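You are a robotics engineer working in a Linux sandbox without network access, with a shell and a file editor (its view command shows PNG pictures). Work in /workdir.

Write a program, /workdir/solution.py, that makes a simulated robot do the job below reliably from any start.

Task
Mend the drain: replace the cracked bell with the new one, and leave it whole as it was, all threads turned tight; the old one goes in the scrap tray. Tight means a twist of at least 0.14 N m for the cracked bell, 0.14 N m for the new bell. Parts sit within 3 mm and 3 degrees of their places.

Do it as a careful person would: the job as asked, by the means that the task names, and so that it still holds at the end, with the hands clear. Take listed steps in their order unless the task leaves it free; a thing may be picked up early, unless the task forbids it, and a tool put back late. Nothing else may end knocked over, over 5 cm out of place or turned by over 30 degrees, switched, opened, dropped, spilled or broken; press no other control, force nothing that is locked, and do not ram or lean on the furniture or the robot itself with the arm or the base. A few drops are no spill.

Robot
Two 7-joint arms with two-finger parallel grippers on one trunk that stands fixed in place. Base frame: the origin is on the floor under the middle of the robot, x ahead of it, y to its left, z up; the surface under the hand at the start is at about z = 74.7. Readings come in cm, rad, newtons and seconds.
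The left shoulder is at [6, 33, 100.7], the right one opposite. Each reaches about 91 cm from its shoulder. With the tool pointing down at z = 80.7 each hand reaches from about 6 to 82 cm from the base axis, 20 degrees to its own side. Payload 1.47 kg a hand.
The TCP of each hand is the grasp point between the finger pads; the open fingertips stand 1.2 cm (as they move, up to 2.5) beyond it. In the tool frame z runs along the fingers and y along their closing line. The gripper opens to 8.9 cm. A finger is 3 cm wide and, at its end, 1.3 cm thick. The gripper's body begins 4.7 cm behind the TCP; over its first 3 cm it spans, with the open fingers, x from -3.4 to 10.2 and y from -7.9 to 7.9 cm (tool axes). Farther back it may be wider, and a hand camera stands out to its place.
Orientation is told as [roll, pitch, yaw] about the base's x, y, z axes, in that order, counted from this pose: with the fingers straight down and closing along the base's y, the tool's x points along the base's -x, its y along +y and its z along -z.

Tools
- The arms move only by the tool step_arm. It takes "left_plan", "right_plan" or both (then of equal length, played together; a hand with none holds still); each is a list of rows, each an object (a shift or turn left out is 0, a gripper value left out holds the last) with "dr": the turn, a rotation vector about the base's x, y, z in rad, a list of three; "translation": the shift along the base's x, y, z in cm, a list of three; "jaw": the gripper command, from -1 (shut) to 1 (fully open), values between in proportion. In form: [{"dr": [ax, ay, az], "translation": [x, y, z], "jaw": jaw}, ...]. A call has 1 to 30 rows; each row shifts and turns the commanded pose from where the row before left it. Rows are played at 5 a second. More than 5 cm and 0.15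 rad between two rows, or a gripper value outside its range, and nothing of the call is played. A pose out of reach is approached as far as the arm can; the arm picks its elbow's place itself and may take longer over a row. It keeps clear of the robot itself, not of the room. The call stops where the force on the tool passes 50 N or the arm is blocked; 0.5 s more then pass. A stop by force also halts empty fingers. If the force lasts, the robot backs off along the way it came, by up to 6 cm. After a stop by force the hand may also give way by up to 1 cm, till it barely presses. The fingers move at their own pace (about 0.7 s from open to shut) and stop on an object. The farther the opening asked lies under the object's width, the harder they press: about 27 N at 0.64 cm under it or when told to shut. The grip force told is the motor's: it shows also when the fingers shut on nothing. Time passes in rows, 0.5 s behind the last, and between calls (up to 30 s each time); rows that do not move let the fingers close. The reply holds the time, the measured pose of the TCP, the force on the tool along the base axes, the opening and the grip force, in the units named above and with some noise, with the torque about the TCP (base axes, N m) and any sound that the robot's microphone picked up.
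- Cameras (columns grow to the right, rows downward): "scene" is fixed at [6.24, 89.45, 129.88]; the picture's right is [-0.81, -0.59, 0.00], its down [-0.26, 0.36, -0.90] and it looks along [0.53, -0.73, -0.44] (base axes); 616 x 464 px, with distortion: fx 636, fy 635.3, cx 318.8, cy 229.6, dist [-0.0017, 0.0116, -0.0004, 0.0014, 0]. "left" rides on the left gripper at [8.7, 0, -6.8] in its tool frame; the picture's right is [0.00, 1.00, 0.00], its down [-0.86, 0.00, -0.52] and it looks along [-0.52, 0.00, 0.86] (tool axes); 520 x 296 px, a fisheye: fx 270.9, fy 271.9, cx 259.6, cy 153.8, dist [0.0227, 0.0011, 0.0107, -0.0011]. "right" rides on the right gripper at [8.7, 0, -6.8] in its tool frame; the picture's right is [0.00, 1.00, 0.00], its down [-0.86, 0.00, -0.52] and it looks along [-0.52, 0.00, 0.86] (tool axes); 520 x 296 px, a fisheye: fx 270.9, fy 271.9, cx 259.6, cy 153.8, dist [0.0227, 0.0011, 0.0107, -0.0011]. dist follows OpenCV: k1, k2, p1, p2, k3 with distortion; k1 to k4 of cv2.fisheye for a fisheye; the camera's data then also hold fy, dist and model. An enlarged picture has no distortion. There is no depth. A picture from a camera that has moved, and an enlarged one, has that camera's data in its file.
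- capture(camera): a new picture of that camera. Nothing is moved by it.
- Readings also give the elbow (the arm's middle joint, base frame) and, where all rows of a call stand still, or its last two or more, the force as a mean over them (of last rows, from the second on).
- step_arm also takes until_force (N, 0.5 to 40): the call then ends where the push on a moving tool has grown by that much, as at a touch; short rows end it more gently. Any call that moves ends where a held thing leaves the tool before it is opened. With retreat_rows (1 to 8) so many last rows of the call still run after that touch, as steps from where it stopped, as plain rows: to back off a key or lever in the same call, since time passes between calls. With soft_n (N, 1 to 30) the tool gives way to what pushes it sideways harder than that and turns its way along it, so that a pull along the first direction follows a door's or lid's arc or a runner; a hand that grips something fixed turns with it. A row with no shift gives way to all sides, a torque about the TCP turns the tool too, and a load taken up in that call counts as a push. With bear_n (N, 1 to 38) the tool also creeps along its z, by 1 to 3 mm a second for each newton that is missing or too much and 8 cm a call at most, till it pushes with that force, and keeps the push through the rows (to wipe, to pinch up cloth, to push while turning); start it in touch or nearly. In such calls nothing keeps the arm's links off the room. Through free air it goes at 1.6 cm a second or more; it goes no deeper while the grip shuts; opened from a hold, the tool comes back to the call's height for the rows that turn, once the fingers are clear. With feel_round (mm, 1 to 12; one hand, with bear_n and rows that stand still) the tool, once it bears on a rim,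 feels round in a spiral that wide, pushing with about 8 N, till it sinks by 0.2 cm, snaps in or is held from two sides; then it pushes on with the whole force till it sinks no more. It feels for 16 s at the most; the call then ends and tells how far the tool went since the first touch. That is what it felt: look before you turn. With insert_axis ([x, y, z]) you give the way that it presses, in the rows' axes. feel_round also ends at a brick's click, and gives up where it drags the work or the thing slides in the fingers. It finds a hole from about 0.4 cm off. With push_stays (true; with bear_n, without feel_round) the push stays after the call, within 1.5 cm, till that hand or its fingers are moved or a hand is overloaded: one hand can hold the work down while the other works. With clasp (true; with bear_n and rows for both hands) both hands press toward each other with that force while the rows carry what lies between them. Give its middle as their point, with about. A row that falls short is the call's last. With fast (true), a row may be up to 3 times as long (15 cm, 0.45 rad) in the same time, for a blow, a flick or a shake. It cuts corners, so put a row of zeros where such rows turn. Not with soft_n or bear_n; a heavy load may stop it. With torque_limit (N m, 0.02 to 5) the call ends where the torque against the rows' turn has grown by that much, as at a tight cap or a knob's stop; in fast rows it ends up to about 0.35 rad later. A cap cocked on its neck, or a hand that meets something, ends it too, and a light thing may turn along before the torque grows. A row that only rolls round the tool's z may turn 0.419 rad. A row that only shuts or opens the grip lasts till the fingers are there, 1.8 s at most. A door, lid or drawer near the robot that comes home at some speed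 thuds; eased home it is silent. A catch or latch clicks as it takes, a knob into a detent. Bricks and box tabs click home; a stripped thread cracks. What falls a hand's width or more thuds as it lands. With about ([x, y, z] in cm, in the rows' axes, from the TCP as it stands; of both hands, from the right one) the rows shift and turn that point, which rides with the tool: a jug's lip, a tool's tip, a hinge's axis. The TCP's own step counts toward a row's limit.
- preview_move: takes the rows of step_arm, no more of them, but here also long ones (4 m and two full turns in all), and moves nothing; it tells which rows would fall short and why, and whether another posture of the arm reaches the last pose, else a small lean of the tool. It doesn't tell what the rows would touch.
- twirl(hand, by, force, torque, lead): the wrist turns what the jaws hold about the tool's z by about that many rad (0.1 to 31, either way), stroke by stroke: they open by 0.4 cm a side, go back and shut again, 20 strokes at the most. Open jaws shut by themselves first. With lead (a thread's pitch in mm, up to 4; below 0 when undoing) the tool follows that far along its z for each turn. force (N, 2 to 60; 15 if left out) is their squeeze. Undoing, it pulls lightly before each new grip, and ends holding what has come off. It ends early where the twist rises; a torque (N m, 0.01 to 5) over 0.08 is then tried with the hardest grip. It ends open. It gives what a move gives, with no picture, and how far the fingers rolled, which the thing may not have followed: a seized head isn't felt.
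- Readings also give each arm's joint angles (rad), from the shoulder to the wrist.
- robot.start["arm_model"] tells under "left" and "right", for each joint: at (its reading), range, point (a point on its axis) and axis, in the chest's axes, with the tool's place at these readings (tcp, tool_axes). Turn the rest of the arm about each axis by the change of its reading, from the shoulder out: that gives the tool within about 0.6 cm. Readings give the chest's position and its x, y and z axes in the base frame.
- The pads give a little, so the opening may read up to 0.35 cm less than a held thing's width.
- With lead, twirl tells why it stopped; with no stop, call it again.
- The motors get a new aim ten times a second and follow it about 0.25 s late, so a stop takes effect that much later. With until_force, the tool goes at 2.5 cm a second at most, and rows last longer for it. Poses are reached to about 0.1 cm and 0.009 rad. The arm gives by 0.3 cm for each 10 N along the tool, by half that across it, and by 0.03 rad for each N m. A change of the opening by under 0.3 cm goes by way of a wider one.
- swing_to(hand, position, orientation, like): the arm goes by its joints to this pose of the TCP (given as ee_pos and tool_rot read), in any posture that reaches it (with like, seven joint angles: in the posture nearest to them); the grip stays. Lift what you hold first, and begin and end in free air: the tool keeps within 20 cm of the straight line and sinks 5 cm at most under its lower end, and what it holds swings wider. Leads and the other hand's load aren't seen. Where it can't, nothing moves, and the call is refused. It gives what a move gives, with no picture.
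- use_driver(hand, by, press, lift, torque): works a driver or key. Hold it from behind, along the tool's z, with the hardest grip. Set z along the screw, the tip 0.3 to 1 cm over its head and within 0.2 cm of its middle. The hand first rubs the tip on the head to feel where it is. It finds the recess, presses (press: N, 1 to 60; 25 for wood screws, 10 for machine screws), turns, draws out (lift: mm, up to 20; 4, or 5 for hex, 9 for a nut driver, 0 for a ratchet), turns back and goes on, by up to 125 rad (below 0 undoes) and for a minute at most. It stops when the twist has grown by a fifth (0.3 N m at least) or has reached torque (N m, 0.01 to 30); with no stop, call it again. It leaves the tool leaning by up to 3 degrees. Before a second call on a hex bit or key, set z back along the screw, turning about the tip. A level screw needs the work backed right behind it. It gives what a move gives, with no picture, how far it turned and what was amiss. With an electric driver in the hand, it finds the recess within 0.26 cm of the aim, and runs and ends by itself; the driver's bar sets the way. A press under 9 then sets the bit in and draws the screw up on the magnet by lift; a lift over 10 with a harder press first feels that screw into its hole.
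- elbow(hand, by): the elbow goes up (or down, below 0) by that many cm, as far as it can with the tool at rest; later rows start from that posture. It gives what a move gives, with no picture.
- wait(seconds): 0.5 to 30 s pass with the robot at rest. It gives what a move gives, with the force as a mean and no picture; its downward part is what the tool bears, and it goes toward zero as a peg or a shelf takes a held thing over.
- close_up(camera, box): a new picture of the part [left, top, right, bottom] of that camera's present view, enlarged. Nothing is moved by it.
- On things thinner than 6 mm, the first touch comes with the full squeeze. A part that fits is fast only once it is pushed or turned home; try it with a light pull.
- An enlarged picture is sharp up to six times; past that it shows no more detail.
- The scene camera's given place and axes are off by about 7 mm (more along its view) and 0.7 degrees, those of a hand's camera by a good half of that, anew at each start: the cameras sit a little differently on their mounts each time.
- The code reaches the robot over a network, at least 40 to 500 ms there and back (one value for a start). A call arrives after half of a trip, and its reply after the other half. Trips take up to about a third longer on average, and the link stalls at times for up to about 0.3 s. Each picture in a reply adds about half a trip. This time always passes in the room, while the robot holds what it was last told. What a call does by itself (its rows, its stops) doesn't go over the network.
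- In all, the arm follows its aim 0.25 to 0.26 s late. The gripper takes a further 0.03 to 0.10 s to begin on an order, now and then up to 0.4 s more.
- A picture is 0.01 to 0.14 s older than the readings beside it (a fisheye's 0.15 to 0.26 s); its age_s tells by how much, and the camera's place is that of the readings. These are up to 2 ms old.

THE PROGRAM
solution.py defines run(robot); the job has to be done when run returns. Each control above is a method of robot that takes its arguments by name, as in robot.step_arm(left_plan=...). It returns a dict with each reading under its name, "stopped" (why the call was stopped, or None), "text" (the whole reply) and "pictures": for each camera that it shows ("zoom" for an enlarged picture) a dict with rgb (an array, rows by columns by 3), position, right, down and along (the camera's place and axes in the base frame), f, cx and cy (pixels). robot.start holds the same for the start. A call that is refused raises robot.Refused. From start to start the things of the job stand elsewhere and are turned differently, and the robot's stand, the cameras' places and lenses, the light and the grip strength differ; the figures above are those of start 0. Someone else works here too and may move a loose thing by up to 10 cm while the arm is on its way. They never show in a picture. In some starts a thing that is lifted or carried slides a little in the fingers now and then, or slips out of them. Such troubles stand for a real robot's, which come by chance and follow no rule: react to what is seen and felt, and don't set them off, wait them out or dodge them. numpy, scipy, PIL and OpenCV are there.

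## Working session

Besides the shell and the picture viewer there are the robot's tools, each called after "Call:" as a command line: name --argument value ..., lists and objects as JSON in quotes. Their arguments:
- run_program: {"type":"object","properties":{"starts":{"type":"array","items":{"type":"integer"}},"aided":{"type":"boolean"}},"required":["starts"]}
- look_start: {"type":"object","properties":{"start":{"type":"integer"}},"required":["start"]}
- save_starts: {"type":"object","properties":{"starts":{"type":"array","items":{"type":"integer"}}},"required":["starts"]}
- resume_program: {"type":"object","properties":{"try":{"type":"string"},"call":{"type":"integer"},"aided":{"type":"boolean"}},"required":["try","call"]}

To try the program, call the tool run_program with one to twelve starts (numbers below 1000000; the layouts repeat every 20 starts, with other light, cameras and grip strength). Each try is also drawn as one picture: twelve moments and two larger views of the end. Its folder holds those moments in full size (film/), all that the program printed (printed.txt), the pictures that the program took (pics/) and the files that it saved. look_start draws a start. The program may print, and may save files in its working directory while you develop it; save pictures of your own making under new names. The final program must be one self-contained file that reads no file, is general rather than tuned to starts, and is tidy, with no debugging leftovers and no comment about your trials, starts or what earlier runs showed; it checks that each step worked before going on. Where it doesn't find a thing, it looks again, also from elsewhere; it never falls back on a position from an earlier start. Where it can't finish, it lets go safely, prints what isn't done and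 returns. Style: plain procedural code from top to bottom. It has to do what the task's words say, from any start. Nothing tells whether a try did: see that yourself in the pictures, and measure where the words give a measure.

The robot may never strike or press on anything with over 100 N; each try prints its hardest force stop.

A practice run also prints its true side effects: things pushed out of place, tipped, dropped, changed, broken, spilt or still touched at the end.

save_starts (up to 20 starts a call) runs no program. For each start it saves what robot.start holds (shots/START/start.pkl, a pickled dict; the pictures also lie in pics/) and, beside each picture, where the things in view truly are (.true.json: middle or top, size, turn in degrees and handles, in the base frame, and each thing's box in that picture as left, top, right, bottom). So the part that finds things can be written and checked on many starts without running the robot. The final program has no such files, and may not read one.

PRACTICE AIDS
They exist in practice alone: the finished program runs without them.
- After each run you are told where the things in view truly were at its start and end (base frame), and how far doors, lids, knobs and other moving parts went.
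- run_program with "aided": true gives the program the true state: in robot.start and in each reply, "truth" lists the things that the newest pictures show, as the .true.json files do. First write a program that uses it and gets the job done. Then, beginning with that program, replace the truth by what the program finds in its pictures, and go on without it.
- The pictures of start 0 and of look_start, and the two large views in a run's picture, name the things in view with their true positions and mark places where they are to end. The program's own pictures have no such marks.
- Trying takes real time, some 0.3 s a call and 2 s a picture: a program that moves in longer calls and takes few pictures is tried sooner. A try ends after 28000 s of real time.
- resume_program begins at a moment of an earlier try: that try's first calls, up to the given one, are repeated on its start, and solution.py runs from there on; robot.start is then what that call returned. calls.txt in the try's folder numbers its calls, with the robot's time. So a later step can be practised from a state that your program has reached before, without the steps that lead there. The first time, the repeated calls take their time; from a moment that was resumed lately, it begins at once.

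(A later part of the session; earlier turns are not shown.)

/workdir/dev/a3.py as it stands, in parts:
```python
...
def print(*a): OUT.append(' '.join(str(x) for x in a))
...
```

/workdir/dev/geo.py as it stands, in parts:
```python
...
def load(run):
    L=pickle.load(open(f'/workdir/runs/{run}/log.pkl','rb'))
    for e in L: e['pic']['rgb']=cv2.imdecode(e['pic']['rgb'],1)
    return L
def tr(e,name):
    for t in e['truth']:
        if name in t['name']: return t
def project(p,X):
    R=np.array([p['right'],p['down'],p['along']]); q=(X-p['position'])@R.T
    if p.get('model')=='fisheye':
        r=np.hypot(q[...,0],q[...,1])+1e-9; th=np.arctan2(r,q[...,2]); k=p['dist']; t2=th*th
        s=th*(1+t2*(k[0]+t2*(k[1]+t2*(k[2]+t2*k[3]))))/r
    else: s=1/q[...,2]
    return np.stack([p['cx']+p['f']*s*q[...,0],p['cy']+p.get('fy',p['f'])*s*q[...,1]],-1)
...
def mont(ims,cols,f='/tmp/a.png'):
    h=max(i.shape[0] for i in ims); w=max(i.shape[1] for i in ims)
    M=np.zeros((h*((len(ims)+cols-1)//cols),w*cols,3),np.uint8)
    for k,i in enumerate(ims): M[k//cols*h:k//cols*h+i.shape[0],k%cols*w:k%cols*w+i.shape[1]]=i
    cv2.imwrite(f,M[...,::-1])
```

```bash
cd /workdir; cat dev/geo.py; cat dev/fit0.py; cat dev/a3.py; cat dev/mont.py; for s in 7 8 1 6 27 28; do echo == $s; grep DROP runs/010_start$s/out.txt; done
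```

```text
import numpy as np, cv2, pickle, glob
from scipy.spatial.transform import Rotation
from scipy.optimize import least_squares
from scipy import ndimage
def load(run):
    L=pickle.load(open(f'/workdir/runs/{run}/log.pkl','rb'))
    for e in L: e['pic']['rgb']=cv2.imdecode(e['pic']['rgb'],1)
    return L
def tr(e,name):
    for t in e['truth']:
        if name in t['name']: return t
def project(p,X):
    R=np.array([p['right'],p['down'],p['along']]); q=(X-p['position'])@R.T
    if p.get('model')=='fisheye':
        r=np.hypot(q[...,0],q[...,1])+1e-9; th=np.arctan2(r,q[...,2]); k=p['dist']; t2=th*th
        s=th*(1+t2*(k[0]+t2*(k[1]+t2*(k[2]+t2*k[3]))))/r
    else: s=1/q[...,2]
    return np.stack([p['cx']+p['f']*s*q[...,0],p['cy']+p.get('fy',p['f'])*s*q[...,1]],-1)
def top(p,c,z,half,res):
    a=np.arange(-half,half+1e-6,res); X=np.stack(np.broadcast_arrays(c[0]-a[:,None],c[1]-a[None,:],z),-1)
    uv=project(p,X).astype(np.float32)
    return cv2.remap(p['rgb'],uv[...,0],uv[...,1],cv2.INTER_CUBIC)
def mont(ims,cols,f='/tmp/a.png'):
    h=max(i.shape[0] for i in ims); w=max(i.shape[1] for i in ims)
    M=np.zeros((h*((len(ims)+cols-1)//cols),w*cols,3),np.uint8)
    for k,i in enumerate(ims): M[k//cols*h:k//cols*h+i.shape[0],k%cols*w:k%cols*w+i.shape[1]]=i
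    cv2.imwrite(f,M[...,::-1])
from geo import *
def corrected(p,fix):
    R=np.array([p['right'],p['down'],p['along']]); u,_,vt=np.linalg.svd(R); R=u@vt
    q=dict(p); q['position']=p['position']+fix[:3]@R
    q['right'],q['down'],q['along']=Rotation.from_rotvec(fix[3:]).as_matrix()@R
    return q
def lab(p):
    if 'lab' not in p:
        l=cv2.cvtColor(p['rgb'].astype(np.float32)/255,cv2.COLOR_RGB2Lab)
        p['lab']=cv2.GaussianBlur(l,(0,0),0.7)*np.float32([1,1.5,1.5])
    return p['lab']
def circle(c,r,a): return np.asarray(c)+r*np.stack([np.cos(a),np.sin(a),0*a],-1)
def sample(img,uv):
    uv=uv.astype(np.float32); return cv2.remap(img,uv[...,0],uv[...,1],cv2.INTER_LINEAR,borderMode=cv2.BORDER_CONSTANT,borderValue=(np.nan,)*3)
A=np.linspace(0,2*np.pi,120,endpoint=False)
def edges(p,img,c,r,reach,w=None):
    uv=project(p,circle(c,r,A)); t=project(p,circle(c,r,A+.01))-uv; n=np.stack([t[:,1],-t[:,0]],-1); n/=np.linalg.norm(n,axis=1)[:,None]; n*=np.sign(((project(p,circle(c,r+.1,A))-uv)*n).sum(1))[:,None]
    s=np.arange(-reach-1,reach+1.01,.5)
    prof=sample(img,uv[:,None]+s[None,:,None]*n[:,None]); g=prof[:,4:]-prof[:,:-4]; g=np.linalg.norm(g,axis=-1) if w is None else g@w; s=s[2:-2]
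    ok=np.isfinite(g).all(1); g=np.nan_to_num(g); k=g.argmax(1); ok&=(k>0)&(k<len(s)-1); k=np.clip(k,1,len(s)-2); i=np.arange(len(k))
    a,b,d=g[i,k-1],g[i,k],g[i,k+1]; off=s[k]+.25*(a-d)/np.minimum(a-2*b+d,-1e-6); ok&=b>4
    return A[ok],(uv+off[:,None]*n)[ok],n[ok]
def calib(pics,c,r,freeR=False,freexy=True):
    x=np.r_[np.zeros(6),c[:2],r]
    for reach in (14,8,4,3):
        E=[edges(corrected(p,x[:6]),lab(p),[*x[6:8],c[2]],x[8],reach*p['f']/271,np.array([0,.3,1.]) if reach>3 else None) for p in pics]
        def res(y):
            o=[((project(corrected(p,y[:6]),circle([*y[6:8],c[2]],y[8],a))-uv)*n).sum(1)*271/p['f'] for p,(a,uv,n) in zip(pics,E)]
            return np.r_[np.concatenate(o),y[:3]/.3*.4,y[3:6]/.007*.4,(y[8]-r)*(0 if freeR else 1e3),(y[6:8]-c[:2])*(0 if freexy else 1e3)]
        s=least_squares(res,x,loss='soft_l1',f_scale=.3,x_scale=np.r_[1,1,1,.05,.05,.05,1,1,1]); x=s.x
    return x,np.median(np.abs(s.fun))
RUNS=['008_start1','008_start2','008_start3','008_start4']+[f'009_start{i}' for i in (6,7,8,9,10)]
if __name__=='__main__':
  np.set_printoptions(precision=3,suppress=True,linewidth=150)
  for run in RUNS:
    L=load(run); d=np.array(tr(L[2],'cover')['centre'])
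    for h in ('left','right'):
        for tags in (('calib','slotted drain cover high','slotted drain cover near','cracked bell high','cracked bell near'),):
            pics=[e['pic'] for e in L[:[e['tag'] for e in L].index('cracked bell at')] if e['hand']==h and e['tag'] in tags and np.hypot(*(e['pos']-d)[:2])<1]
            x,m=calib(pics,np.r_[d[:2],87.4],9.2,True)
            print(run,h,len(pics),x[:3],np.degrees(x[3:6]),x[6:8]-d[:2],x[8:],round(m,2))
pi=np.pi
import builtins
OUT=[]
def print(*a): OUT.append(' '.join(str(x) for x in a))
LOG=[]
def quiet(tag,h,r):
    extra=[l for l in r['text'].split('\n') if not l.startswith(('left_','right_','chest','clock','left joints','right joints')) and 'changed by as much' not in l]
    if extra or tag.startswith('!'): print(tag,'t',r.get('clock'),r[h+'_ee_pos'],r[h+'_tool_rot'],'F',r[h+'_wrist_force'],'T',r[h+'_ft_torque'],'w',r[h+'_grip_width'],r[h+'_grasp_force'],extra)
show=quiet
def snap(robot,h,tag,box=None):
    r=robot.capture(camera=h) if box is None else robot.close_up(camera=h,box=box)
    p=r['pictures'][h if box is None else 'zoom']
    t=r['truth']; t=t.get('things',t) if isinstance(t,dict) else t
    p=dict(p); p['rgb']=cv2.imencode('.png',p['rgb'])[1]
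    LOG.append(dict(tag=tag,hand=h,pic=p,truth=t,pos=pos(h),rpy=S[h+'_tool_rot'],w=S[h+'_grip_width']))
    for x in t:
        n=x['name']
        if n in KNOWN and n not in HELD and 'centre' in x and 'finial' not in n and 'plate' not in n:
            o=KNOWN[n]
            if np.linalg.norm(np.array(o['centre'])-x['centre'])>0.25 or abs((o['yaw']-x['yaw']+180)%360-180)>2: print('MOVED',tag,n,o['centre'],o['yaw'],'->',x['centre'],x['yaw'],x['tilt'])
        if 'centre' in x and 'tilt' in x: KNOWN[n]=x
        if n in HELD: print('  held',tag,n,np.round(np.array(x['centre'])-pos(h),2),'yaw',round((x['yaw']-np.degrees(S[h+'_tool_rot'][2]))%360),'tilt',x['tilt'],'w',S[h+'_grip_width'],'t',S.get('clock'),'z',pos(h)[2])
    return r
KNOWN={};HELD=set()
def K(n): return np.array(KNOWN[n]['centre'])
def lost(h): return S[h+'_grip_width']<0.5
def pick(robot,h,n,top,yaw,width):
    mv(robot,h,[*CMD[h][:2],max(CMD[h][2],95)])
    for k in range(4):
        c=K(n); y=yaw()
        mv(robot,h,[c[0],c[1],max(95,c[2]+14)],yaw=y,jaw=width/8.9*2-1)
        snap(robot,h,n+' high')
        if np.linalg.norm(K(n)-c)>0.3: continue
        mv(robot,h,[c[0],c[1],c[2]+top+6])
        snap(robot,h,n+' near')
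        if np.linalg.norm(K(n)-c)>0.3: mv(robot,h,[c[0],c[1],95]); continue
        mv(robot,h,[c[0],c[1],c[2]+top+1.5],step=1.5)
        mv(robot,h,[c[0],c[1],c[2]+top-2],step=0.3,until_force=3,tag='!touch '+n)
        mv(robot,h,CMD[h][:3]+[0,0,0.25])
        snap(robot,h,n+' at')
        if np.linalg.norm(K(n)-c)>0.3: mv(robot,h,[c[0],c[1],95]); continue
        jaw(robot,h,0); HELD.add(n); snap(robot,h,n+' gripped')
        return
def carry(robot,h,n,xy,zhigh,zlow,yaw=None,release=True):
    for tag,p,y in (('lifted',[*CMD[h][:2],zhigh],None),('carried',[*xy,zhigh],yaw),('lowered',[*xy,zlow+1.5],None)):
        a=CMD[h].copy(); p=np.array(p); m=int(np.ceil(np.linalg.norm(p-a[:3])/6))
        for i in range(1,m+1):
            r=mv(robot,h,a[:3]+(p-a[:3])*i/m,yaw=None if y is None else a[3]+(y-a[3])*i/m,step=2.0); snap(robot,h,n+' '+tag)
            if lost(h) or r['stopped']: break
        if lost(h) or r['stopped']:
            show('!LOST',h,note(robot.wait(seconds=1))); HELD.clear(); KNOWN[n]=dict(KNOWN[n],centre=[0,0,0]); snap(robot,h,n+' lost'); snap(robot,h,n+' lost'); robot.capture(camera='scene')
            raise RuntimeError('lost')
    mv(robot,h,[*xy,zlow-2],step=0.3,until_force=3,tag='!set '+n); snap(robot,h,n+' down')
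    if release: letgo(robot,h,n)
def letgo(robot,h,n):
    jaw(robot,h,4); snap(robot,h,n+' released'); HELD.clear()
    mv(robot,h,[*CMD[h][:2],97]); snap(robot,h,n+' left')

def see(robot,h,n,tag):
    for k in range(2):
        snap(robot,h,tag); t=[x for x in LOG[-1]['truth'] if x['name']==n]
        if t: return t[0]
        r=robot.capture(camera='scene'); t=[x for x in r['truth'] if x['name']==n] if isinstance(r['truth'],list) else []
        if t: KNOWN[n]=t[0]; return t[0]
        mv(robot,h,[CMD[h][0]-8,CMD[h][1],110])
def quick(robot,h,n,top,yaw,w):
    c=K(n); mv(robot,h,[*CMD[h][:2],97]); mv(robot,h,[c[0],c[1],97],yaw=yaw,jaw=w/8.9*2-1,step=4)
    mv(robot,h,[c[0],c[1],c[2]+top+1.5]); mv(robot,h,[c[0],c[1],c[2]+top-2],step=0.4,until_force=3); mv(robot,h,CMD[h][:3]+[0,0,0.25]); jaw(robot,h,0)
def drops(robot,h,n,top,zc,zlow,d,home,rng,yawf,N):
    for i in range(N):
        if not (i==0 and n=='cracked bell'): quick(robot,h,n,top,yawf(),4)
        mv(robot,h,[*CMD[h][:2],zc])
        u=(home-d)/np.linalg.norm(home-d); out=np.linalg.norm(CMD[h][:2]-d)<8
        s=rng.uniform(1,17 if top<2 else 14); sg=1 if out else -1
        mv(robot,h,[*(d+u*(s-sg*4.8)),zc])
        v=[*(u*sg*2.4),0]
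        act(robot,h,[{'translation':v}]*2+[{'translation':v,'jaw':-0.1}]+[{'translation':v}]); CMD[h][:2]+=u*sg*9.6
        mv(robot,h,[CMD[h][0]-2,CMD[h][1],104],yaw=0)
        t=see(robot,h,n,'drop '+n)
        if t is None: print('DROP',n,sg,round(s,1),'unseen'); return False
        print('DROP',n,sg,round(s,1),np.round(np.array(t['centre'])-[*d,0],1),'tilt',t['tilt'])
        if t['tilt']>3:
            c=K(n); mv(robot,h,[c[0]-1,c[1],103]); snap(robot,h,'fallen '+n); return np.linalg.norm(c[:2]-d)>14 or n=='cracked bell'
    quick(robot,h,n,top,yawf(),4); mv(robot,h,[*CMD[h][:2],zc]); mv(robot,h,[*home,zc]); mv(robot,h,[*home,zlow+1.5]); mv(robot,h,[*home,zlow-2],step=.4,until_force=3); jaw(robot,h,4); mv(robot,h,[*home,100]); return True
def job(robot):
    note(robot.start); L,R='left','right'; init(L); init(R)
    for x in robot.start['truth']:
        if 'tilt' in x: KNOWN[x['name']]=x
    rng=np.random.default_rng(int(S['left_ee_pos'][0]*1000+S['left_ee_pos'][1]*77+robot.start['pictures']['left']['rgb'].sum())%100000)
    C,B,O,N='slotted drain cover','strainer basket','cracked bell','new bell'
    d=K(C)[:2]
    def by(n):
        y=np.radians(KNOWN[n]['yaw']); return (y-0.3)%pi+0.3-pi
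    mv(robot,R,[d[0]-3,d[1]-34,104],yaw=0); snap(robot,R,'right side')
    okc=drops(robot,L,C,1.5,92.1,78,d,d+[2,22.5],rng,lambda:0,4)
    okb=okc and drops(robot,L,B,1.5,92.3,78,d,d+[-13.3,21],rng,lambda:0,4)
    mv(robot,L,[*CMD[L][:2],104]);mv(robot,L,[d[0]-8,d[1]+34,104])
    if okb:
        mv(robot,R,[*d,100]); snap(robot,R,'x'); quick(robot,R,O,3.3,-pi/2,3.5); mv(robot,R,CMD[R][:3]+[0,0,0.3],yaw=0.1,astep=0.1)
        drops(robot,R,O,3.3,94.9,81.1,d,K('scrap tray')[:2],rng,lambda:by(O),4)
    mv(robot,R,[*K(N)[:2],100]); snap(robot,R,'x')
    drops(robot,R,N,3.3,94.9,80.7,d,K(N)[:2],rng,lambda:by(N),4)
def run(robot):
    try: job(robot)
    except Exception as e: print('GAVE UP',e)
    pickle.dump(LOG,open('log.pkl','wb'))
    open('out.txt','w').write('\n'.join(OUT))
import sys,glob
from PIL import Image, ImageDraw
fs=[]
cols=int(sys.argv[1]); W=int(sys.argv[2])
for a in sys.argv[3:]: fs+=sorted(glob.glob(a))
ims=[Image.open(f).convert('RGB') for f in fs]
ims=[im.resize((W,int(im.size[1]*W/im.size[0]))) for im in ims]
rows=[ims[i:i+cols] for i in range(0,len(ims),cols)]
H=[max(im.size[1] for im in r) for r in rows]
M=Image.new('RGB',(W*cols,sum(H)));d=ImageDraw.Draw(M)
k=0
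for j,r in enumerate(rows):
    for i,im in enumerate(r):
        M.paste(im,(i*W,sum(H[:j]))); d.text((i*W+3,sum(H[:j])+3),'/'.join(fs[k].split('/')[-3:]).replace('/pics/',' '),fill=(255,255,0));k+=1
M.save('/tmp/a.png')
== 7
DROP slotted drain cover 1 1.1 [ 0.4  4.7 88.7] tilt 0
DROP slotted drain cover 1 3.8 [ 0.7  7.6 88.7] tilt 0
DROP slotted drain cover 1 11.4 [-0.7 12.4 82.2] tilt 78
DROP new bell -1 13.0 [ -4.1 -43.5  77.1] tilt 149
== 8
DROP slotted drain cover 1 10.3 [ 0.5 12.7 82.2] tilt 74
DROP new bell -1 13.5 [-14.2 -42.2  77.1] tilt 149
== 1
DROP slotted drain cover 1 3.8 [ 0.8  7.6 88.7] tilt 0
DROP slotted drain cover 1 16.3 [ 1.5 25.2 75.9] tilt 0
DROP slotted drain cover -1 5.3 [ 0.5  1.6 88.5] tilt 12
DROP new bell -1 8.4 [-10.5 -23.2  77.1] tilt 0
DROP new bell -1 2.2 [-0.9 -3.7 89.1] tilt 9
== 6
DROP slotted drain cover 1 14.3 [ 0.3 13.7 81.8] tilt 63
DROP new bell -1 12.0 [ -3.9 -17.5  77.1] tilt 149
== 27
DROP slotted drain cover 1 12.4 [ 0.5 12.4 82.2] tilt 78
DROP new bell -1 2.4 [-0.2 -1.6 86.7] tilt 0
DROP new bell 1 13.4 [ -7.4 -18.6  77.1] tilt 149
== 28
DROP slotted drain cover 1 15.3 [ 5.1 19.5 75.9] tilt 0
DROP slotted drain cover -1 14.5 [ 0.2 18.5 76.3] tilt 3
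DROP slotted drain cover -1 1.1 [-0.5 -3.  88.7] tilt 0
DROP slotted drain cover 1 5.9 [ 1.7 19.8 76.1] tilt 2
DROP strainer basket 1 11.9 [-9.8 18.  76.2] tilt 2
DROP strainer basket -1 1.2 [-0.5  0.  85.7] tilt 5
DROP new bell -1 7.0 [-0.9 -3.7 88.9] tilt 31
```

```bash
cd /workdir/dev; cat > t4.py <<'E'
from geo import *
ims=[]
for s in (7,8,1,6,27,28):
    for e in load(f'010_start{s}'):
        if e['tag'].startswith('fallen'):
            im=e['pic']['rgb'].copy(); cv2.putText(im,f"{s} {e['tag']}",(3,14),0,.45,(255,255,0),1); ims.append(im)
print(len(ims)); mont(ims,3)
E
python3 t4.py; ls ../runs/010_start7 ../runs/010_start7/film
```

```text
12
../runs/010_start7:
calls.txt
film
film.png
log.pkl
out.txt
pics
printed.txt
solution.py

../runs/010_start7/film:
00_0s.png
01_6s.png
02_11s.png
03_17s.png
04_22s.png
05_27s.png
06_39s.png
07_44s.png
08_50s.png
09_56s.png
10_61s.png
11_62s.png
```

View /tmp/a.png

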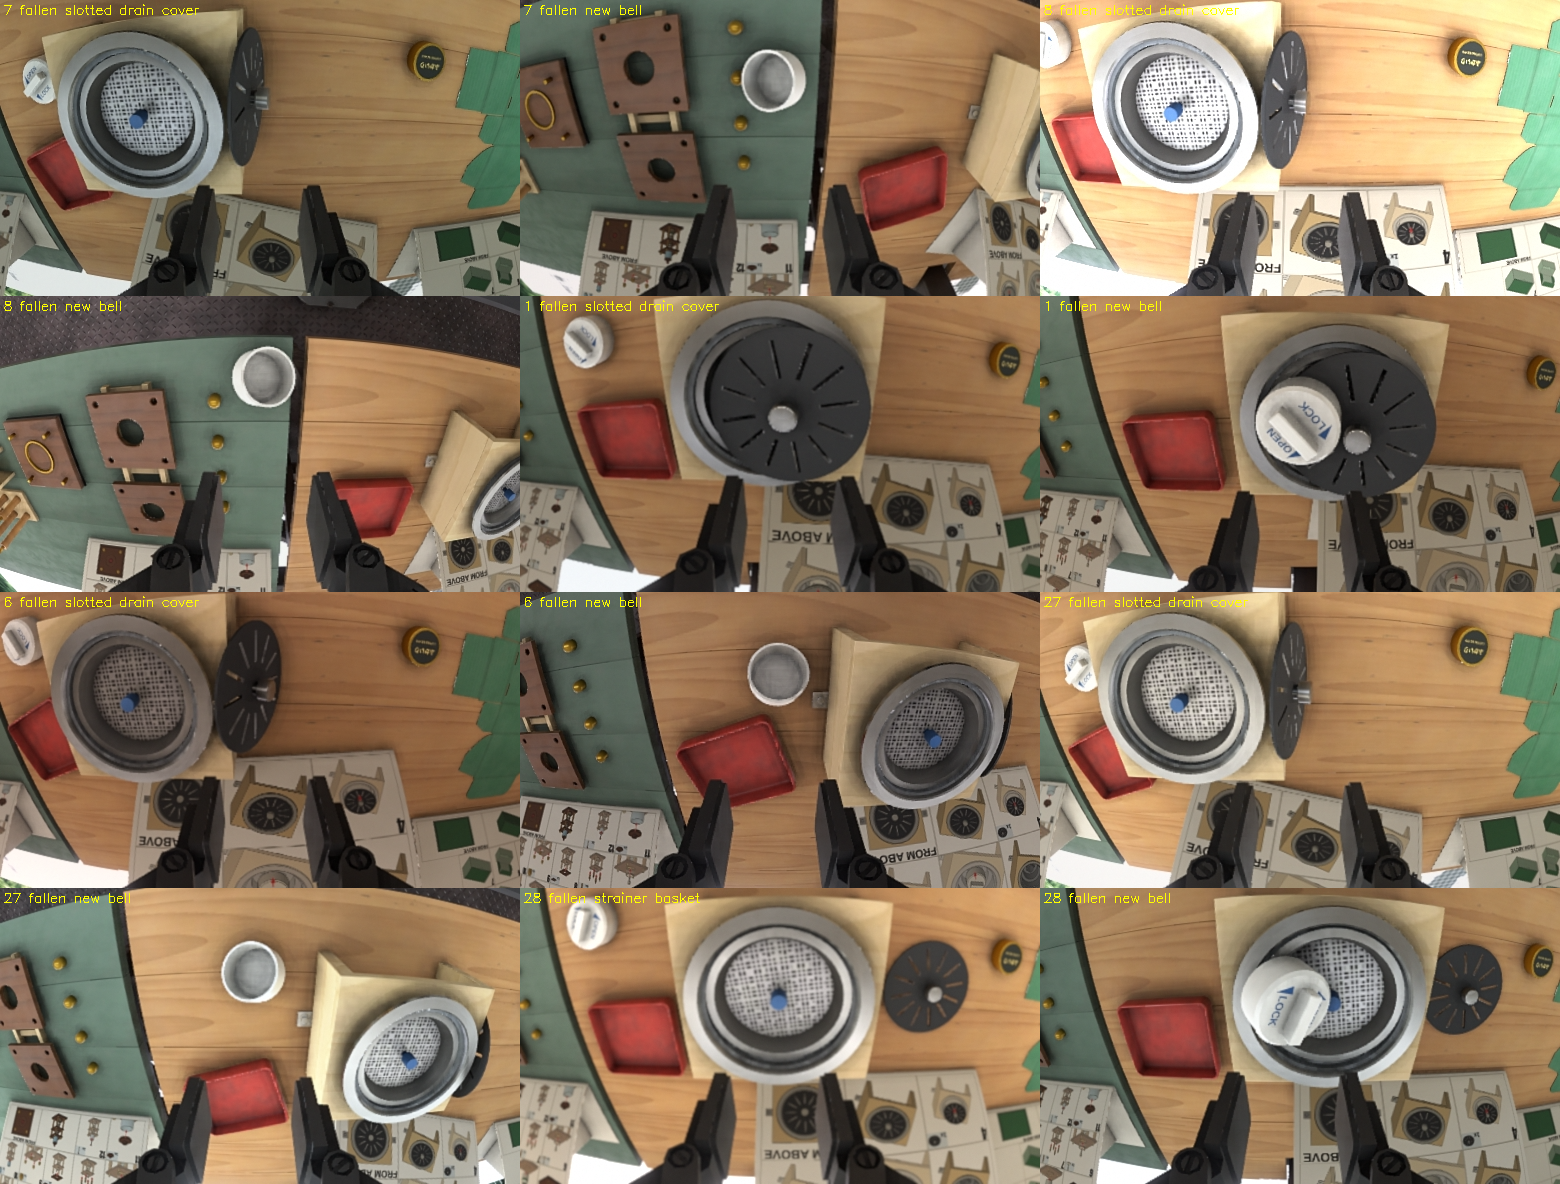

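```bash
cd /workdir; for r in 008_start2 008_start3 009_start5 009_start3 009_start2; do echo == $r; grep -n -B4 -A3 'LOST' runs/$r/out.txt | cut -c1-220; done; cat dev/ev.py
```

```text
== 008_start2
== 008_start3
== 009_start5
5-  held slotted drain cover carried slotted drain cover [ 0.06 -0.06 -1.75] yaw 270 tilt 0 w 2.39 t 40.1 z 92.95
6-  held slotted drain cover carried slotted drain cover [ -1.48   4.82 -16.74] yaw 278 tilt 1 w 1.76 t 42.4 z 93.14
7-mv[41.5  26.89 93.    0.  ] t 44.3 [41.67, 26.88, 93.05] [-0.002, 0.0, 0.004] F [0.4, 0.9, -1.0] T [-0.12, 0.0, 0.01] w 0.0 22.6 ['stopped in row 1 (left hand): the held thing left the tool; the commanded pose is now t
8-  held slotted drain cover carried slotted drain cover [ -1.57   5.62 -17.15] yaw 273 tilt 0 w 0.0 t 44.3 z 93.05
9:!LOST t 47.0 [41.66, 26.85, 93.17] [-0.002, 0.0, 0.002] F [-0.7, 0.2, 0.7] T [0.01, -0.03, 0.0] w 0.0 22.8 []
10-MOVED slotted drain cover lost slotted drain cover [0, 0, 0] -87.0 -> [40.1, 32.5, 75.9] -87.0 0
11-GAVE UP lost
== 009_start3
72-  held strainer basket released strainer basket [ 0.    0.05 -1.7 ] yaw 270 tilt 0 w 3.94 t 201.1 z 86.9
73-!touch slotted drain cover[42.   32.4  77.48  0.  ] t 211.7 [41.94, 32.51, 77.48] [0.0, -0.002, -0.001] F [0.3, 0.0, 0.9] T [0.03, 0.02, 0.03] w 4.14 0.3 []
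74-  held slotted drain cover gripped slotted drain cover [ 0.15 -0.03 -1.77] yaw 270 tilt 0 w 2.39 t 213.9 z 77.67
75-  held slotted drain cover lifted slotted drain cover [ 0.14  0.24 -6.81] yaw 270 tilt 0 w 0.01 t 215.5 z 82.71
76:!LOST t 217.5 [41.99, 32.49, 82.71] [0.0, -0.002, -0.001] F [0.2, 0.3, -0.5] T [0.0, 0.0, -0.01] w 0.01 18.1 []
77-MOVED slotted drain cover lost slotted drain cover [0, 0, 0] -90.0 -> [42.1, 32.7, 75.9] -90.0 0
78-GAVE UP lost
== 009_start2
import sys,re,numpy as np
for f in sys.argv[1:]:
    print('==',f); prev=None;pn=None
    for l in open(f+'/out.txt'):
        l=l.rstrip().replace('slotted drain ','').replace('strainer ','')
        if 'held' in l[:8]:
            v=np.array(re.search(r'\[(.*)\]',l).group(1).split(),float); y=int(re.search(r'yaw (\d+)',l).group(1)); t=int(re.search(r'tilt (\d+)',l).group(1))
            if 'gripped' in l: prev=(v,y,t); print('  grip',l.split()[1],l[l.index(' t '):]); continue
            if 'released' in l: continue
            if np.abs(v-prev[0]).max()>0.25 or abs((y-prev[1]+180)%360-180)>2 or abs(t-prev[2])>1: print(l[:130]); prev=(v,y,t)
        elif l.startswith(('MOVED','GAVE')): print(l[:150])
        elif 'left the tool' in l: print('  LEFT at',l[l.index(' t '):][:34])grep: runs/008_start2/out.txt: No such file or directory
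grep: runs/008_start3/out.txt: No such file or directory
```

```bash
cd /workdir; python3 dev/ev.py runs/009_start* 2>&1 | cut -c1-200 | head -80
```

```text
== runs/009_start10
  grip cover  t 25.3 z 89.7
  grip basket  t 52.1 z 86.99
  grip cracked  t 93.4 z 84.87
  grip new  t 127.3 z 80.66
  grip basket  t 167.5 z 77.69
MOVED cover near cover [47.0, 37.5, 75.9] -90.0 -> [48.0, 42.7, 75.9] -89.0 0
MOVED cover high cover [48.0, 42.7, 75.9] -89.0 -> [48.0, 43.2, 75.9] -89.0 0
  grip cover  t 202.0 z 77.7
== runs/009_start2
  grip cover  t 32.9 z 89.7
  grip basket  t 73.5 z 86.89
  grip cracked  t 132.9 z 84.84
  held cracked bell lowered cracked bell [-0.03 -0.06 -3.84] yaw 0 tilt 0 w 1.19 t 154.9 z 88.44
  grip new  t 179.6 z 80.57
  held new bell carried new bell [-0.02 -0.06 -4.12] yaw 180 tilt 0 w 1.18 t 197.7 z 93.92
  grip basket  t 235.6 z 77.75
  grip cover  t 278.1 z 77.69
== runs/009_start3
  grip cover  t 27.6 z 89.7
  grip basket  t 58.1 z 86.91
  grip cracked  t 104.0 z 84.88
  held cracked bell lowered cracked bell [-0.03 -0.06 -4.11] yaw 360 tilt 0 w 1.19 t 120.9 z 82.61
  grip new  t 139.8 z 80.57
  grip basket  t 182.8 z 77.72
  grip cover  t 213.9 z 77.67
  held cover lifted cover [ 0.14  0.24 -6.81] yaw 270 tilt 0 w 0.01 t 215.5 z 82.71
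MOVED cover lost cover [0, 0, 0] -90.0 -> [42.1, 32.7, 75.9] -90.0 0
GAVE UP lost
== runs/009_start5
  grip cover  t 33.5 z 89.7
  held cover carried cover [ -1.48   4.82 -16.74] yaw 278 tilt 1 w 1.76 t 42.4 z 93.14
  LEFT at  t 44.3 [41.67, 26.88, 93.05] [-0.
  held cover carried cover [ -1.57   5.62 -17.15] yaw 273 tilt 0 w 0.0 t 44.3 z 93.05
MOVED cover lost cover [0, 0, 0] -87.0 -> [40.1, 32.5, 75.9] -87.0 0
GAVE UP lost
== runs/009_start6
  grip cover  t 30.9 z 89.72
  grip basket  t 64.5 z 86.94
  grip cracked  t 116.7 z 84.87
  grip new  t 158.3 z 80.56
  held new bell lifted new bell [ 0.18  0.16 -3.84] yaw 360 tilt 0 w 1.2 t 160.1 z 85.14
  held new bell carried new bell [-0.2   0.07 -3.82] yaw 360 tilt 1 w 1.2 t 171.7 z 94.02
  grip basket  t 207.3 z 77.67
  grip cover  t 242.4 z 77.77
== runs/009_start7
  grip cover  t 25.2 z 89.76
  grip basket  t 51.9 z 86.92
  grip cracked  t 93.2 z 84.96
  grip new  t 125.5 z 80.54
  grip basket  t 163.3 z 77.68
  grip cover  t 191.1 z 77.67
== runs/009_start8
  grip cover  t 25.0 z 89.75
  grip basket  t 51.7 z 87.0
  grip cracked  t 92.6 z 84.89
  grip new  t 124.4 z 80.61
  grip basket  t 164.6 z 77.71
  grip cover  t 192.2 z 77.74
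== runs/009_start9
  grip cover  t 28.1 z 89.73
  grip basket  t 59.7 z 86.98
  grip cracked  t 107.3 z 84.91
MOVED cracked bell carried leaflet [70.5, 31.0, 88.0] -107.0 -> [70.9, -51.0, 88.0] -90.0 0
  grip new  t 147.0 z 80.55
  held new bell carried new bell [ 0.    0.54 -3.53] yaw 0 tilt 0 w 1.19 t 155.8 z 93.93
  held new bell carried new bell [-0.26  0.38 -3.46] yaw 0 tilt 0 w 1.19 t 157.7 z 93.96
MOVED new bell carried leaflet [70.9, -51.0, 88.0] -90.0 -> [70.5, 31.0, 88.0] -107.0 0
  held new bell carried new bell [-0.49  0.03 -3.51] yaw 360 tilt 0 w 1.19 t 161.4 z 94.01
  grip basket  t 193.8 z 77.7
  held basket carried basket [ 0.25 -0.04 -1.95] yaw 267 tilt 0 w 1.58 t 207.2 z 94.05
  grip cover  t 226.5 z 77.69
```

```bash
cd /workdir/dev; cat > t4.py <<'E'
from geo import *
L=load('009_start7')
print([ (i,e['tag'].replace('slotted drain ','').replace('strainer ','')) for i,e in enumerate(L) if i==0 or L[i-1]['tag']!=e['tag']])
E
python3 t4.py; python3 - <<'E'
import sys; sys.path.insert(0,'/workdir/dev')
from geo import *
L=load('008_start2')
print([(i,e['tag']) for i,e in enumerate(L)][25:])
E
```

```text
[(0, 'right side'), (1, 'left side'), (2, 'calib'), (5, 'cover high'), (6, 'cover near'), (7, 'cover at'), (8, 'cover gripped'), (9, 'cover lifted'), (10, 'cover carried'), (14, 'cover lowered'), (17, 'cover down'), (18, 'cover released'), (19, 'cover left'), (20, 'basket high'), (21, 'basket near'), (22, 'basket at'), (23, 'basket gripped'), (24, 'basket lifted'), (26, 'basket carried'), (31, 'basket lowered'), (34, 'basket down'), (35, 'basket released'), (36, 'basket left'), (37, 'calib'), (40, 'cracked bell high'), (41, 'cracked bell near'), (42, 'cracked bell at'), (43, 'cracked bell gripped'), (44, 'cracked bell lifted'), (46, 'cracked bell carried'),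 (51, 'cracked bell lowered'), (53, 'cracked bell down'), (54, 'cracked bell released'), (55, 'cracked bell left'), (56, 'new bell high'), (57, 'new bell near'), (58, 'new bell at'), (59, 'new bell gripped'), (60, 'new bell lifted'), (63, 'new bell carried'), (67, 'new bell lowered'), (69, 'new bell down'), (70, 'new bell released'), (71, 'new bell left'), (72, 'right side'), (73, 'basket high'), (74, 'basket near'), (75, 'basket at'), (76, 'basket gripped'), (77, 'basket lifted'), (80, 'basket carried'), (85, 'basket lowered'), (86, 'basket down'), (87, 'basket released'), (88, 'basket left'), (89, 'cover high'), (90, 'cover near'), (91, 'cover at'), (92, 'cover gripped'), (93, 'cover lifted'), (96, 'cover carried'), (100, 'cover lowered'), (101, 'cover down'), (102, 'cover released'), (103, 'cover left')]
[(25, 'strainer basket down'), (26, 'strainer basket released'), (27, 'strainer basket left'), (28, 'calib'), (29, 'calib zoom'), (30, 'calib'), (31, 'calib zoom'), (32, 'calib'), (33, 'calib zoom'), (34, 'cracked bell high'), (35, 'cracked bell near'), (36, 'cracked bell at'), (37, 'cracked bell gripped'), (38, 'cracked bell lifted'), (39, 'cracked bell carried'), (40, 'cracked bell lost'), (41, 'cracked bell lost')]
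```

```bash
cd /workdir/dev; cat > t4.py <<'E'
from geo import *
L=load('009_start7'); M=load('008_start2')
ims=[L[i]['pic']['rgb'] for i in (0,1,2,5,6,9,20,21,26,37,40,41,46,56,57,63,68,71)]+[M[i]['pic']['rgb'] for i in (39,40)]+[L[73]['pic']['rgb']]
mont(ims,3)
E
python3 t4.py
```

```text
(no output)
```

View /tmp/a.png

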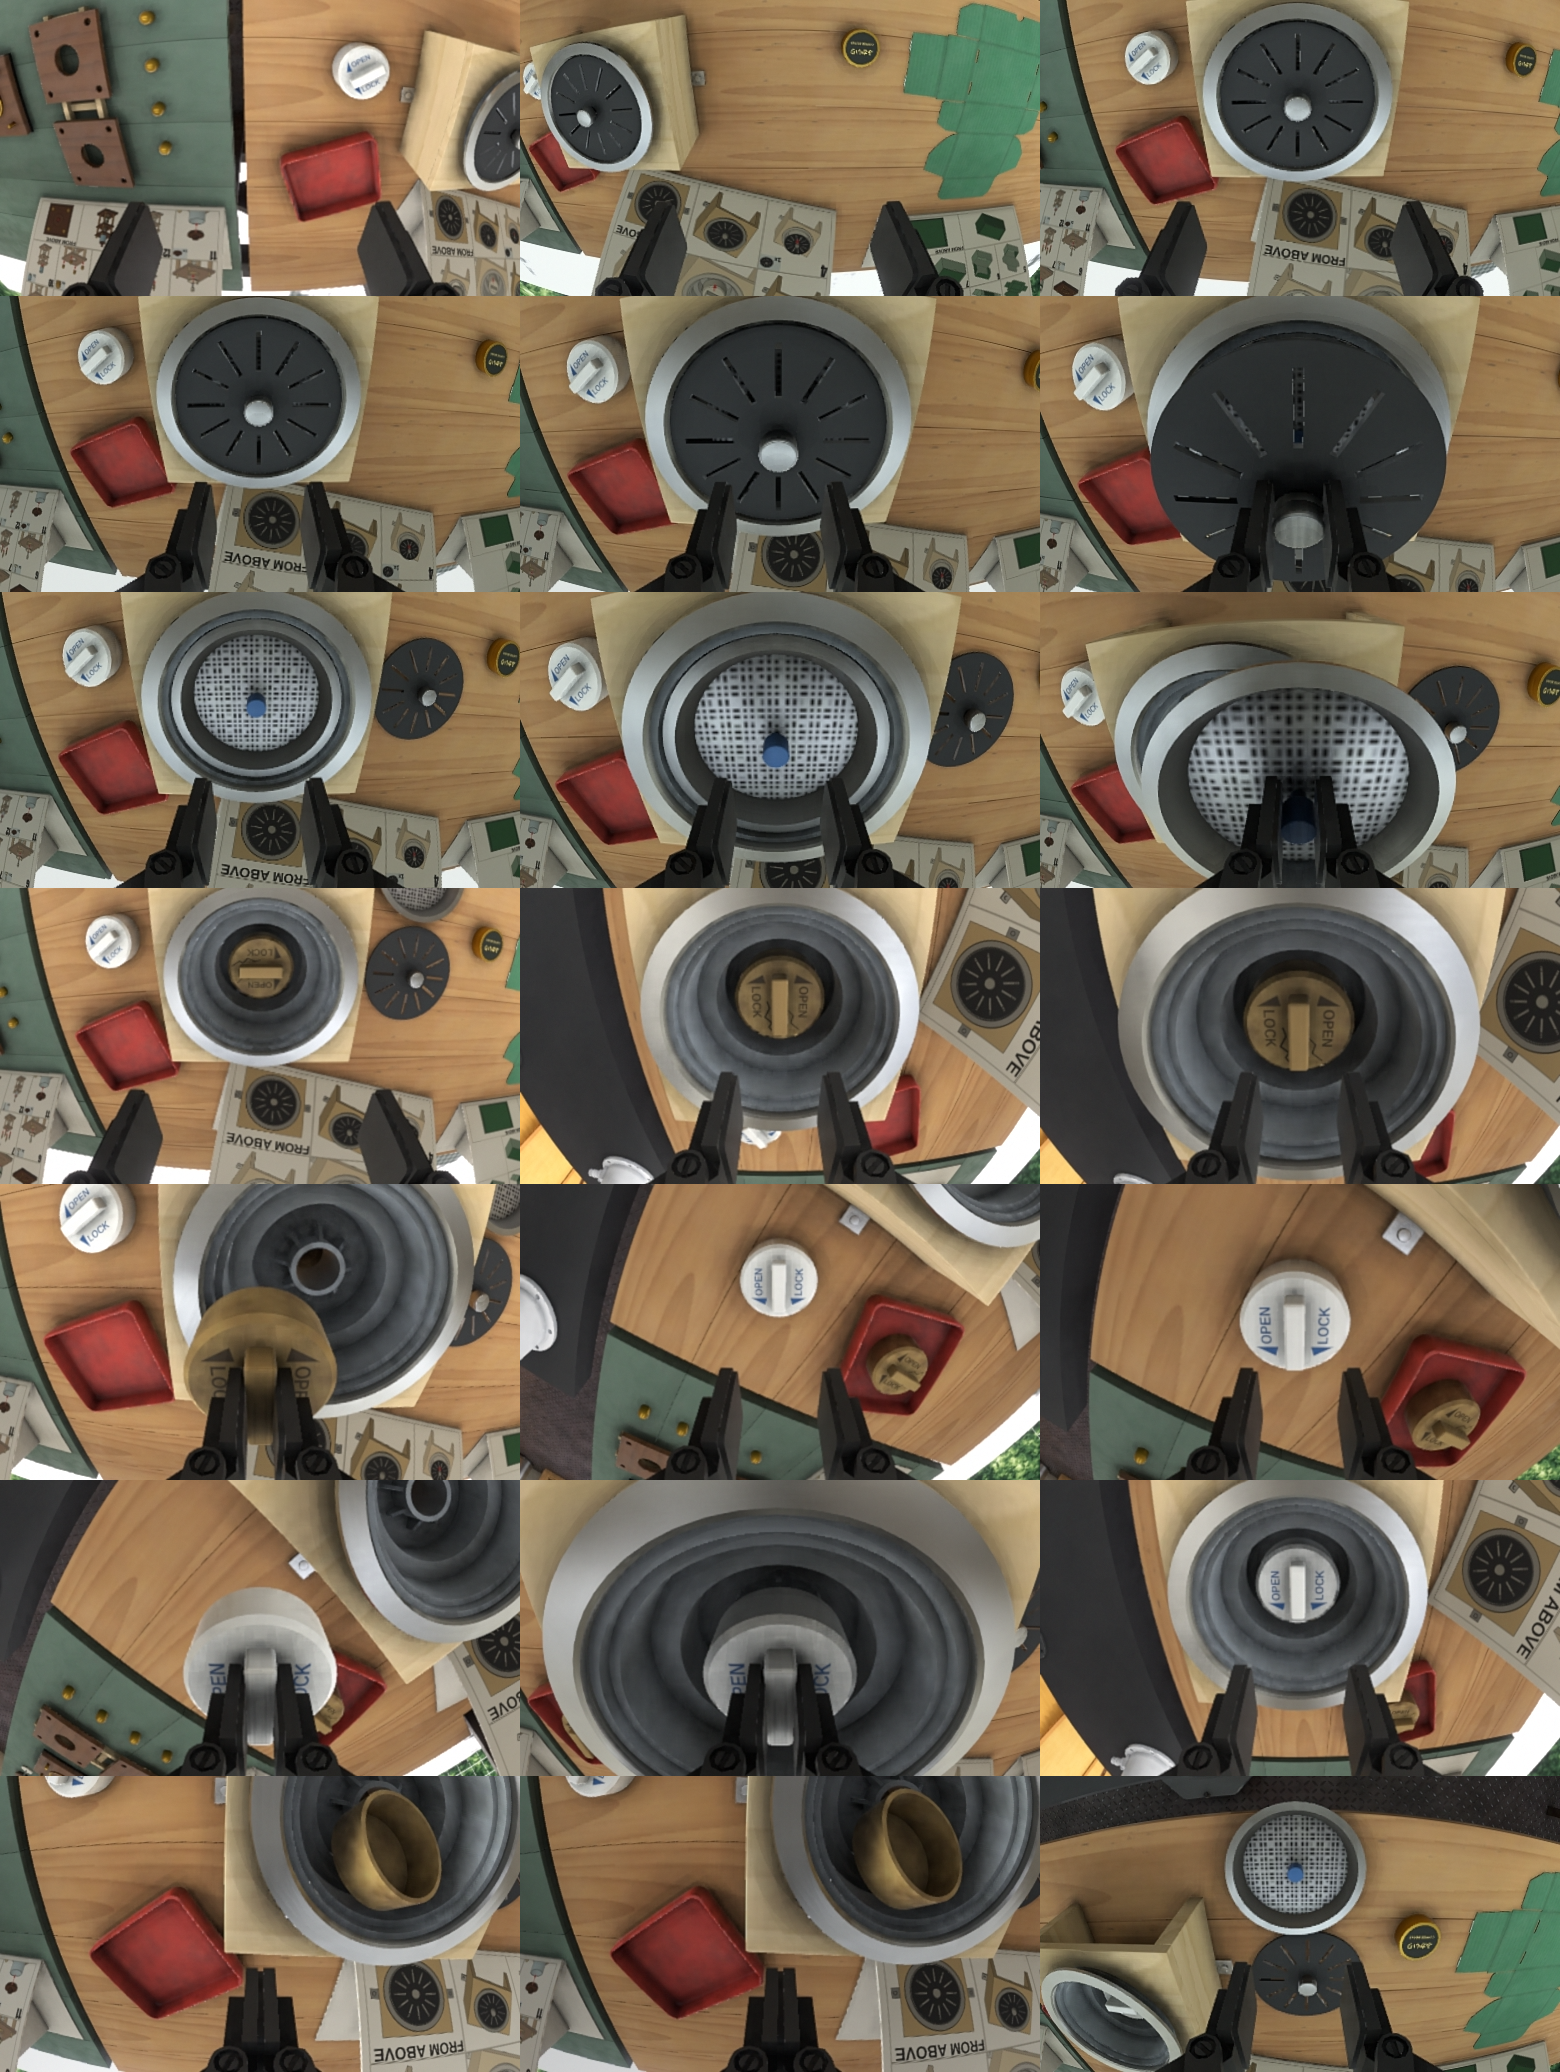

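```bash
cd /workdir/dev; cat > t5.py <<'E'
from geo import *
np.set_printoptions(precision=2,suppress=True,linewidth=200)
runs=['008_start1','008_start4']+[f'009_start{i}' for i in (2,3,6,7,8,9,10)]
def st(p,X):
    uv=project(p,X).round().astype(int); ok=(uv>=0).all(1)&(uv[:,0]<520)&(uv[:,1]<296); uv=uv[ok]
    if len(uv)<5: return 'none'
    c=p['rgb'][uv[:,1],uv[:,0]].astype(float)+4; l=np.log(c)
    f=np.c_[c.mean(1),l[:,0]-l[:,1],l[:,1]-l[:,2]]; m=np.median(f,0)
    return f'{m[0]:3.0f} {m[1]:5.2f} {m[2]:5.2f}'
a=np.linspace(0,6.28,60)
def ring(c,r,z): return np.c_[c[0]+r*np.cos(a),c[1]+r*np.sin(a),0*a+z]
print('run hand | wood | stand | rim | parts')
for run in runs:
    L=load(run); d=np.array(tr(L[2],'cover')['centre'])
    g=lambda t,h:[e for e in L if e['tag']==t and e['hand']==h]
    p=g('calib','left')[0]['pic']; q=g('left side','left')[0]['pic'] if g('left side','left') else p
    b=g('strainer basket high','left')[0]['pic']
    print(run[4:],'L',' | '.join([st(q,ring(d+[-3,22,0],5,74.7)),st(p,ring(d,9.7,86)),st(p,ring(d,8.4,87.55)),'cov '+st(p,ring(d,6.9,87.1)),'bask '+st(b,ring(d,6.6,86.3)),st(b,ring(d,4,84.1)),'post '+st(b,ring(d,.4,86.5))]))
    e=g('calib','right')[0]; p=e['pic']; n=g('new bell high','right')[0]; nb=tr(n,'new bell')['centre']; t=tr(n,'tray'); o=tr(n,'cracked')
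    print(run[4:],'R',' | '.join([st(n['pic'],ring(nb,5.5,74.7)),st(p,ring(d,9.7,86)),st(p,ring(d,8.4,87.55)),'old '+st(p,ring(d,2.9,82.3)),st(n['pic'],ring(o['centre'],2.9,78.4)) if o else '','new '+st(n['pic'],ring(nb,3,78)),'tray '+st(p,ring(tr(e,'tray')['centre'],3,75.1)),'bowl '+st(p,ring(d,5.8,84))]))
E
python3 t5.py
```

```text
run hand | wood | stand | rim | parts
start1 L 111  0.32  0.39 | 125  0.09  0.14 | 126  0.04  0.06 | cov  56  0.01  0.00 | bask  67  0.01  0.02 | 103  0.02  0.00 | post  99 -0.10 -0.19
start1 R 114  0.31  0.38 | 133  0.06  0.09 | 134  0.02  0.03 | old  78  0.22  0.40 | none | new 209  0.03  0.05 | tray  90  0.86  0.11 | bowl  60  0.00  0.00
start4 L 128  0.28  0.43 | 169  0.06  0.13 | 175  0.02  0.06 | cov  60  0.00  0.02 | bask 131  0.01  0.05 | 130  0.02  0.04 | post 104 -0.35 -0.32
start4 R 124  0.26  0.39 | 156  0.01  0.09 | 174 -0.02  0.06 | old  75  0.15  0.37 |  37  0.00  0.08 | new 215 -0.02  0.05 | tray 107  0.81  0.12 | bowl  76 -0.06  0.00
start2 L 117  0.28  0.36 | 134  0.02  0.04 | 146  0.00  0.01 | cov  58 -0.02 -0.04 | bask  94  0.00  0.01 | 116  0.00 -0.01 | post 107 -0.38 -0.39
start2 R 112  0.28  0.39 | 150  0.01  0.05 | 148  0.00  0.02 | old  75  0.18  0.37 | 100  0.20  0.39 | new 200 -0.00  0.02 | tray  88  0.85  0.08 | bowl  66 -0.04 -0.03
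start3 L  95  0.28  0.35 | 108  0.10  0.19 | 104  0.00  0.02 | cov  49 -0.04 -0.04 | bask  66 -0.03 -0.04 |  74  0.00 -0.02 | post  84 -0.36 -0.39
start3 R  96  0.30  0.34 |  98  0.11  0.19 | 100  0.04  0.06 | old  60  0.20  0.37 |  96  0.22  0.39 | new 169  0.03  0.04 | tray  81  0.86  0.10 | bowl  57 -0.01 -0.01
start6 L 106  0.37  0.41 | 110  0.19  0.27 | 109  0.11  0.08 | cov  46  0.07  0.02 | bask  65  0.11  0.08 |  76  0.12  0.07 | post  76 -0.29 -0.35
start6 R 112  0.31  0.32 | 130  0.10  0.11 | 127  0.06  0.03 | old  79  0.22  0.36 | none | new 205  0.03  0.01 | tray  94  0.86  0.07 | bowl  66  0.00 -0.03
start7 L 123  0.23  0.38 | 140  0.04  0.18 | 171 -0.05 -0.00 | cov  57 -0.07 -0.02 | bask  93 -0.06 -0.02 | 140 -0.05 -0.02 | post 103 -0.40 -0.35
start7 R 114  0.28  0.37 | 187  0.01  0.03 | 189 -0.01 -0.00 | old  89  0.17  0.33 | 108  0.20  0.39 | new 217  0.00  0.03 | tray 106  0.79  0.07 | bowl  77 -0.04 -0.03
start8 L 194  0.25  0.34 | 241  0.04  0.10 | 257  0.00  0.00 | cov  95 -0.02 -0.05 | bask 206 -0.00 -0.01 | 212  0.00 -0.03 | post 174 -0.35 -0.37
start8 R 138  0.28  0.36 | 163  0.08  0.11 | 170  0.03  0.04 | old  82  0.18  0.34 |  53  0.23  0.29 | new 170  0.03  0.04 | tray 127  0.82  0.08 | bowl  89 -0.02 -0.02
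start9 L 115  0.30  0.36 | 111  0.04  0.00 | 109  0.03  0.00 | cov  51  0.00 -0.04 | bask  80  0.03  0.01 |  96  0.03 -0.02 | post  97 -0.36 -0.40
start9 R 100  0.23  0.33 | 112  0.08  0.23 | 112 -0.03  0.02 | old  67  0.13  0.35 | none | new 184 -0.04  0.02 | tray  74  0.75  0.07 | bowl  52 -0.09 -0.04
start10 L 153  0.24  0.30 | 178  0.08  0.12 | 166  0.01 -0.01 | cov  74 -0.03 -0.07 | bask  95 -0.04 -0.08 | 137 -0.03 -0.10 | post 130 -0.06 -0.13
start10 R 103  0.29  0.31 | 166  0.07  0.10 | 182 -0.01 -0.05 | old 103  0.17  0.31 | 101  0.20  0.36 | new 198  0.00 -0.01 | tray 118  0.85  0.05 | bowl  81 -0.04 -0.07
```

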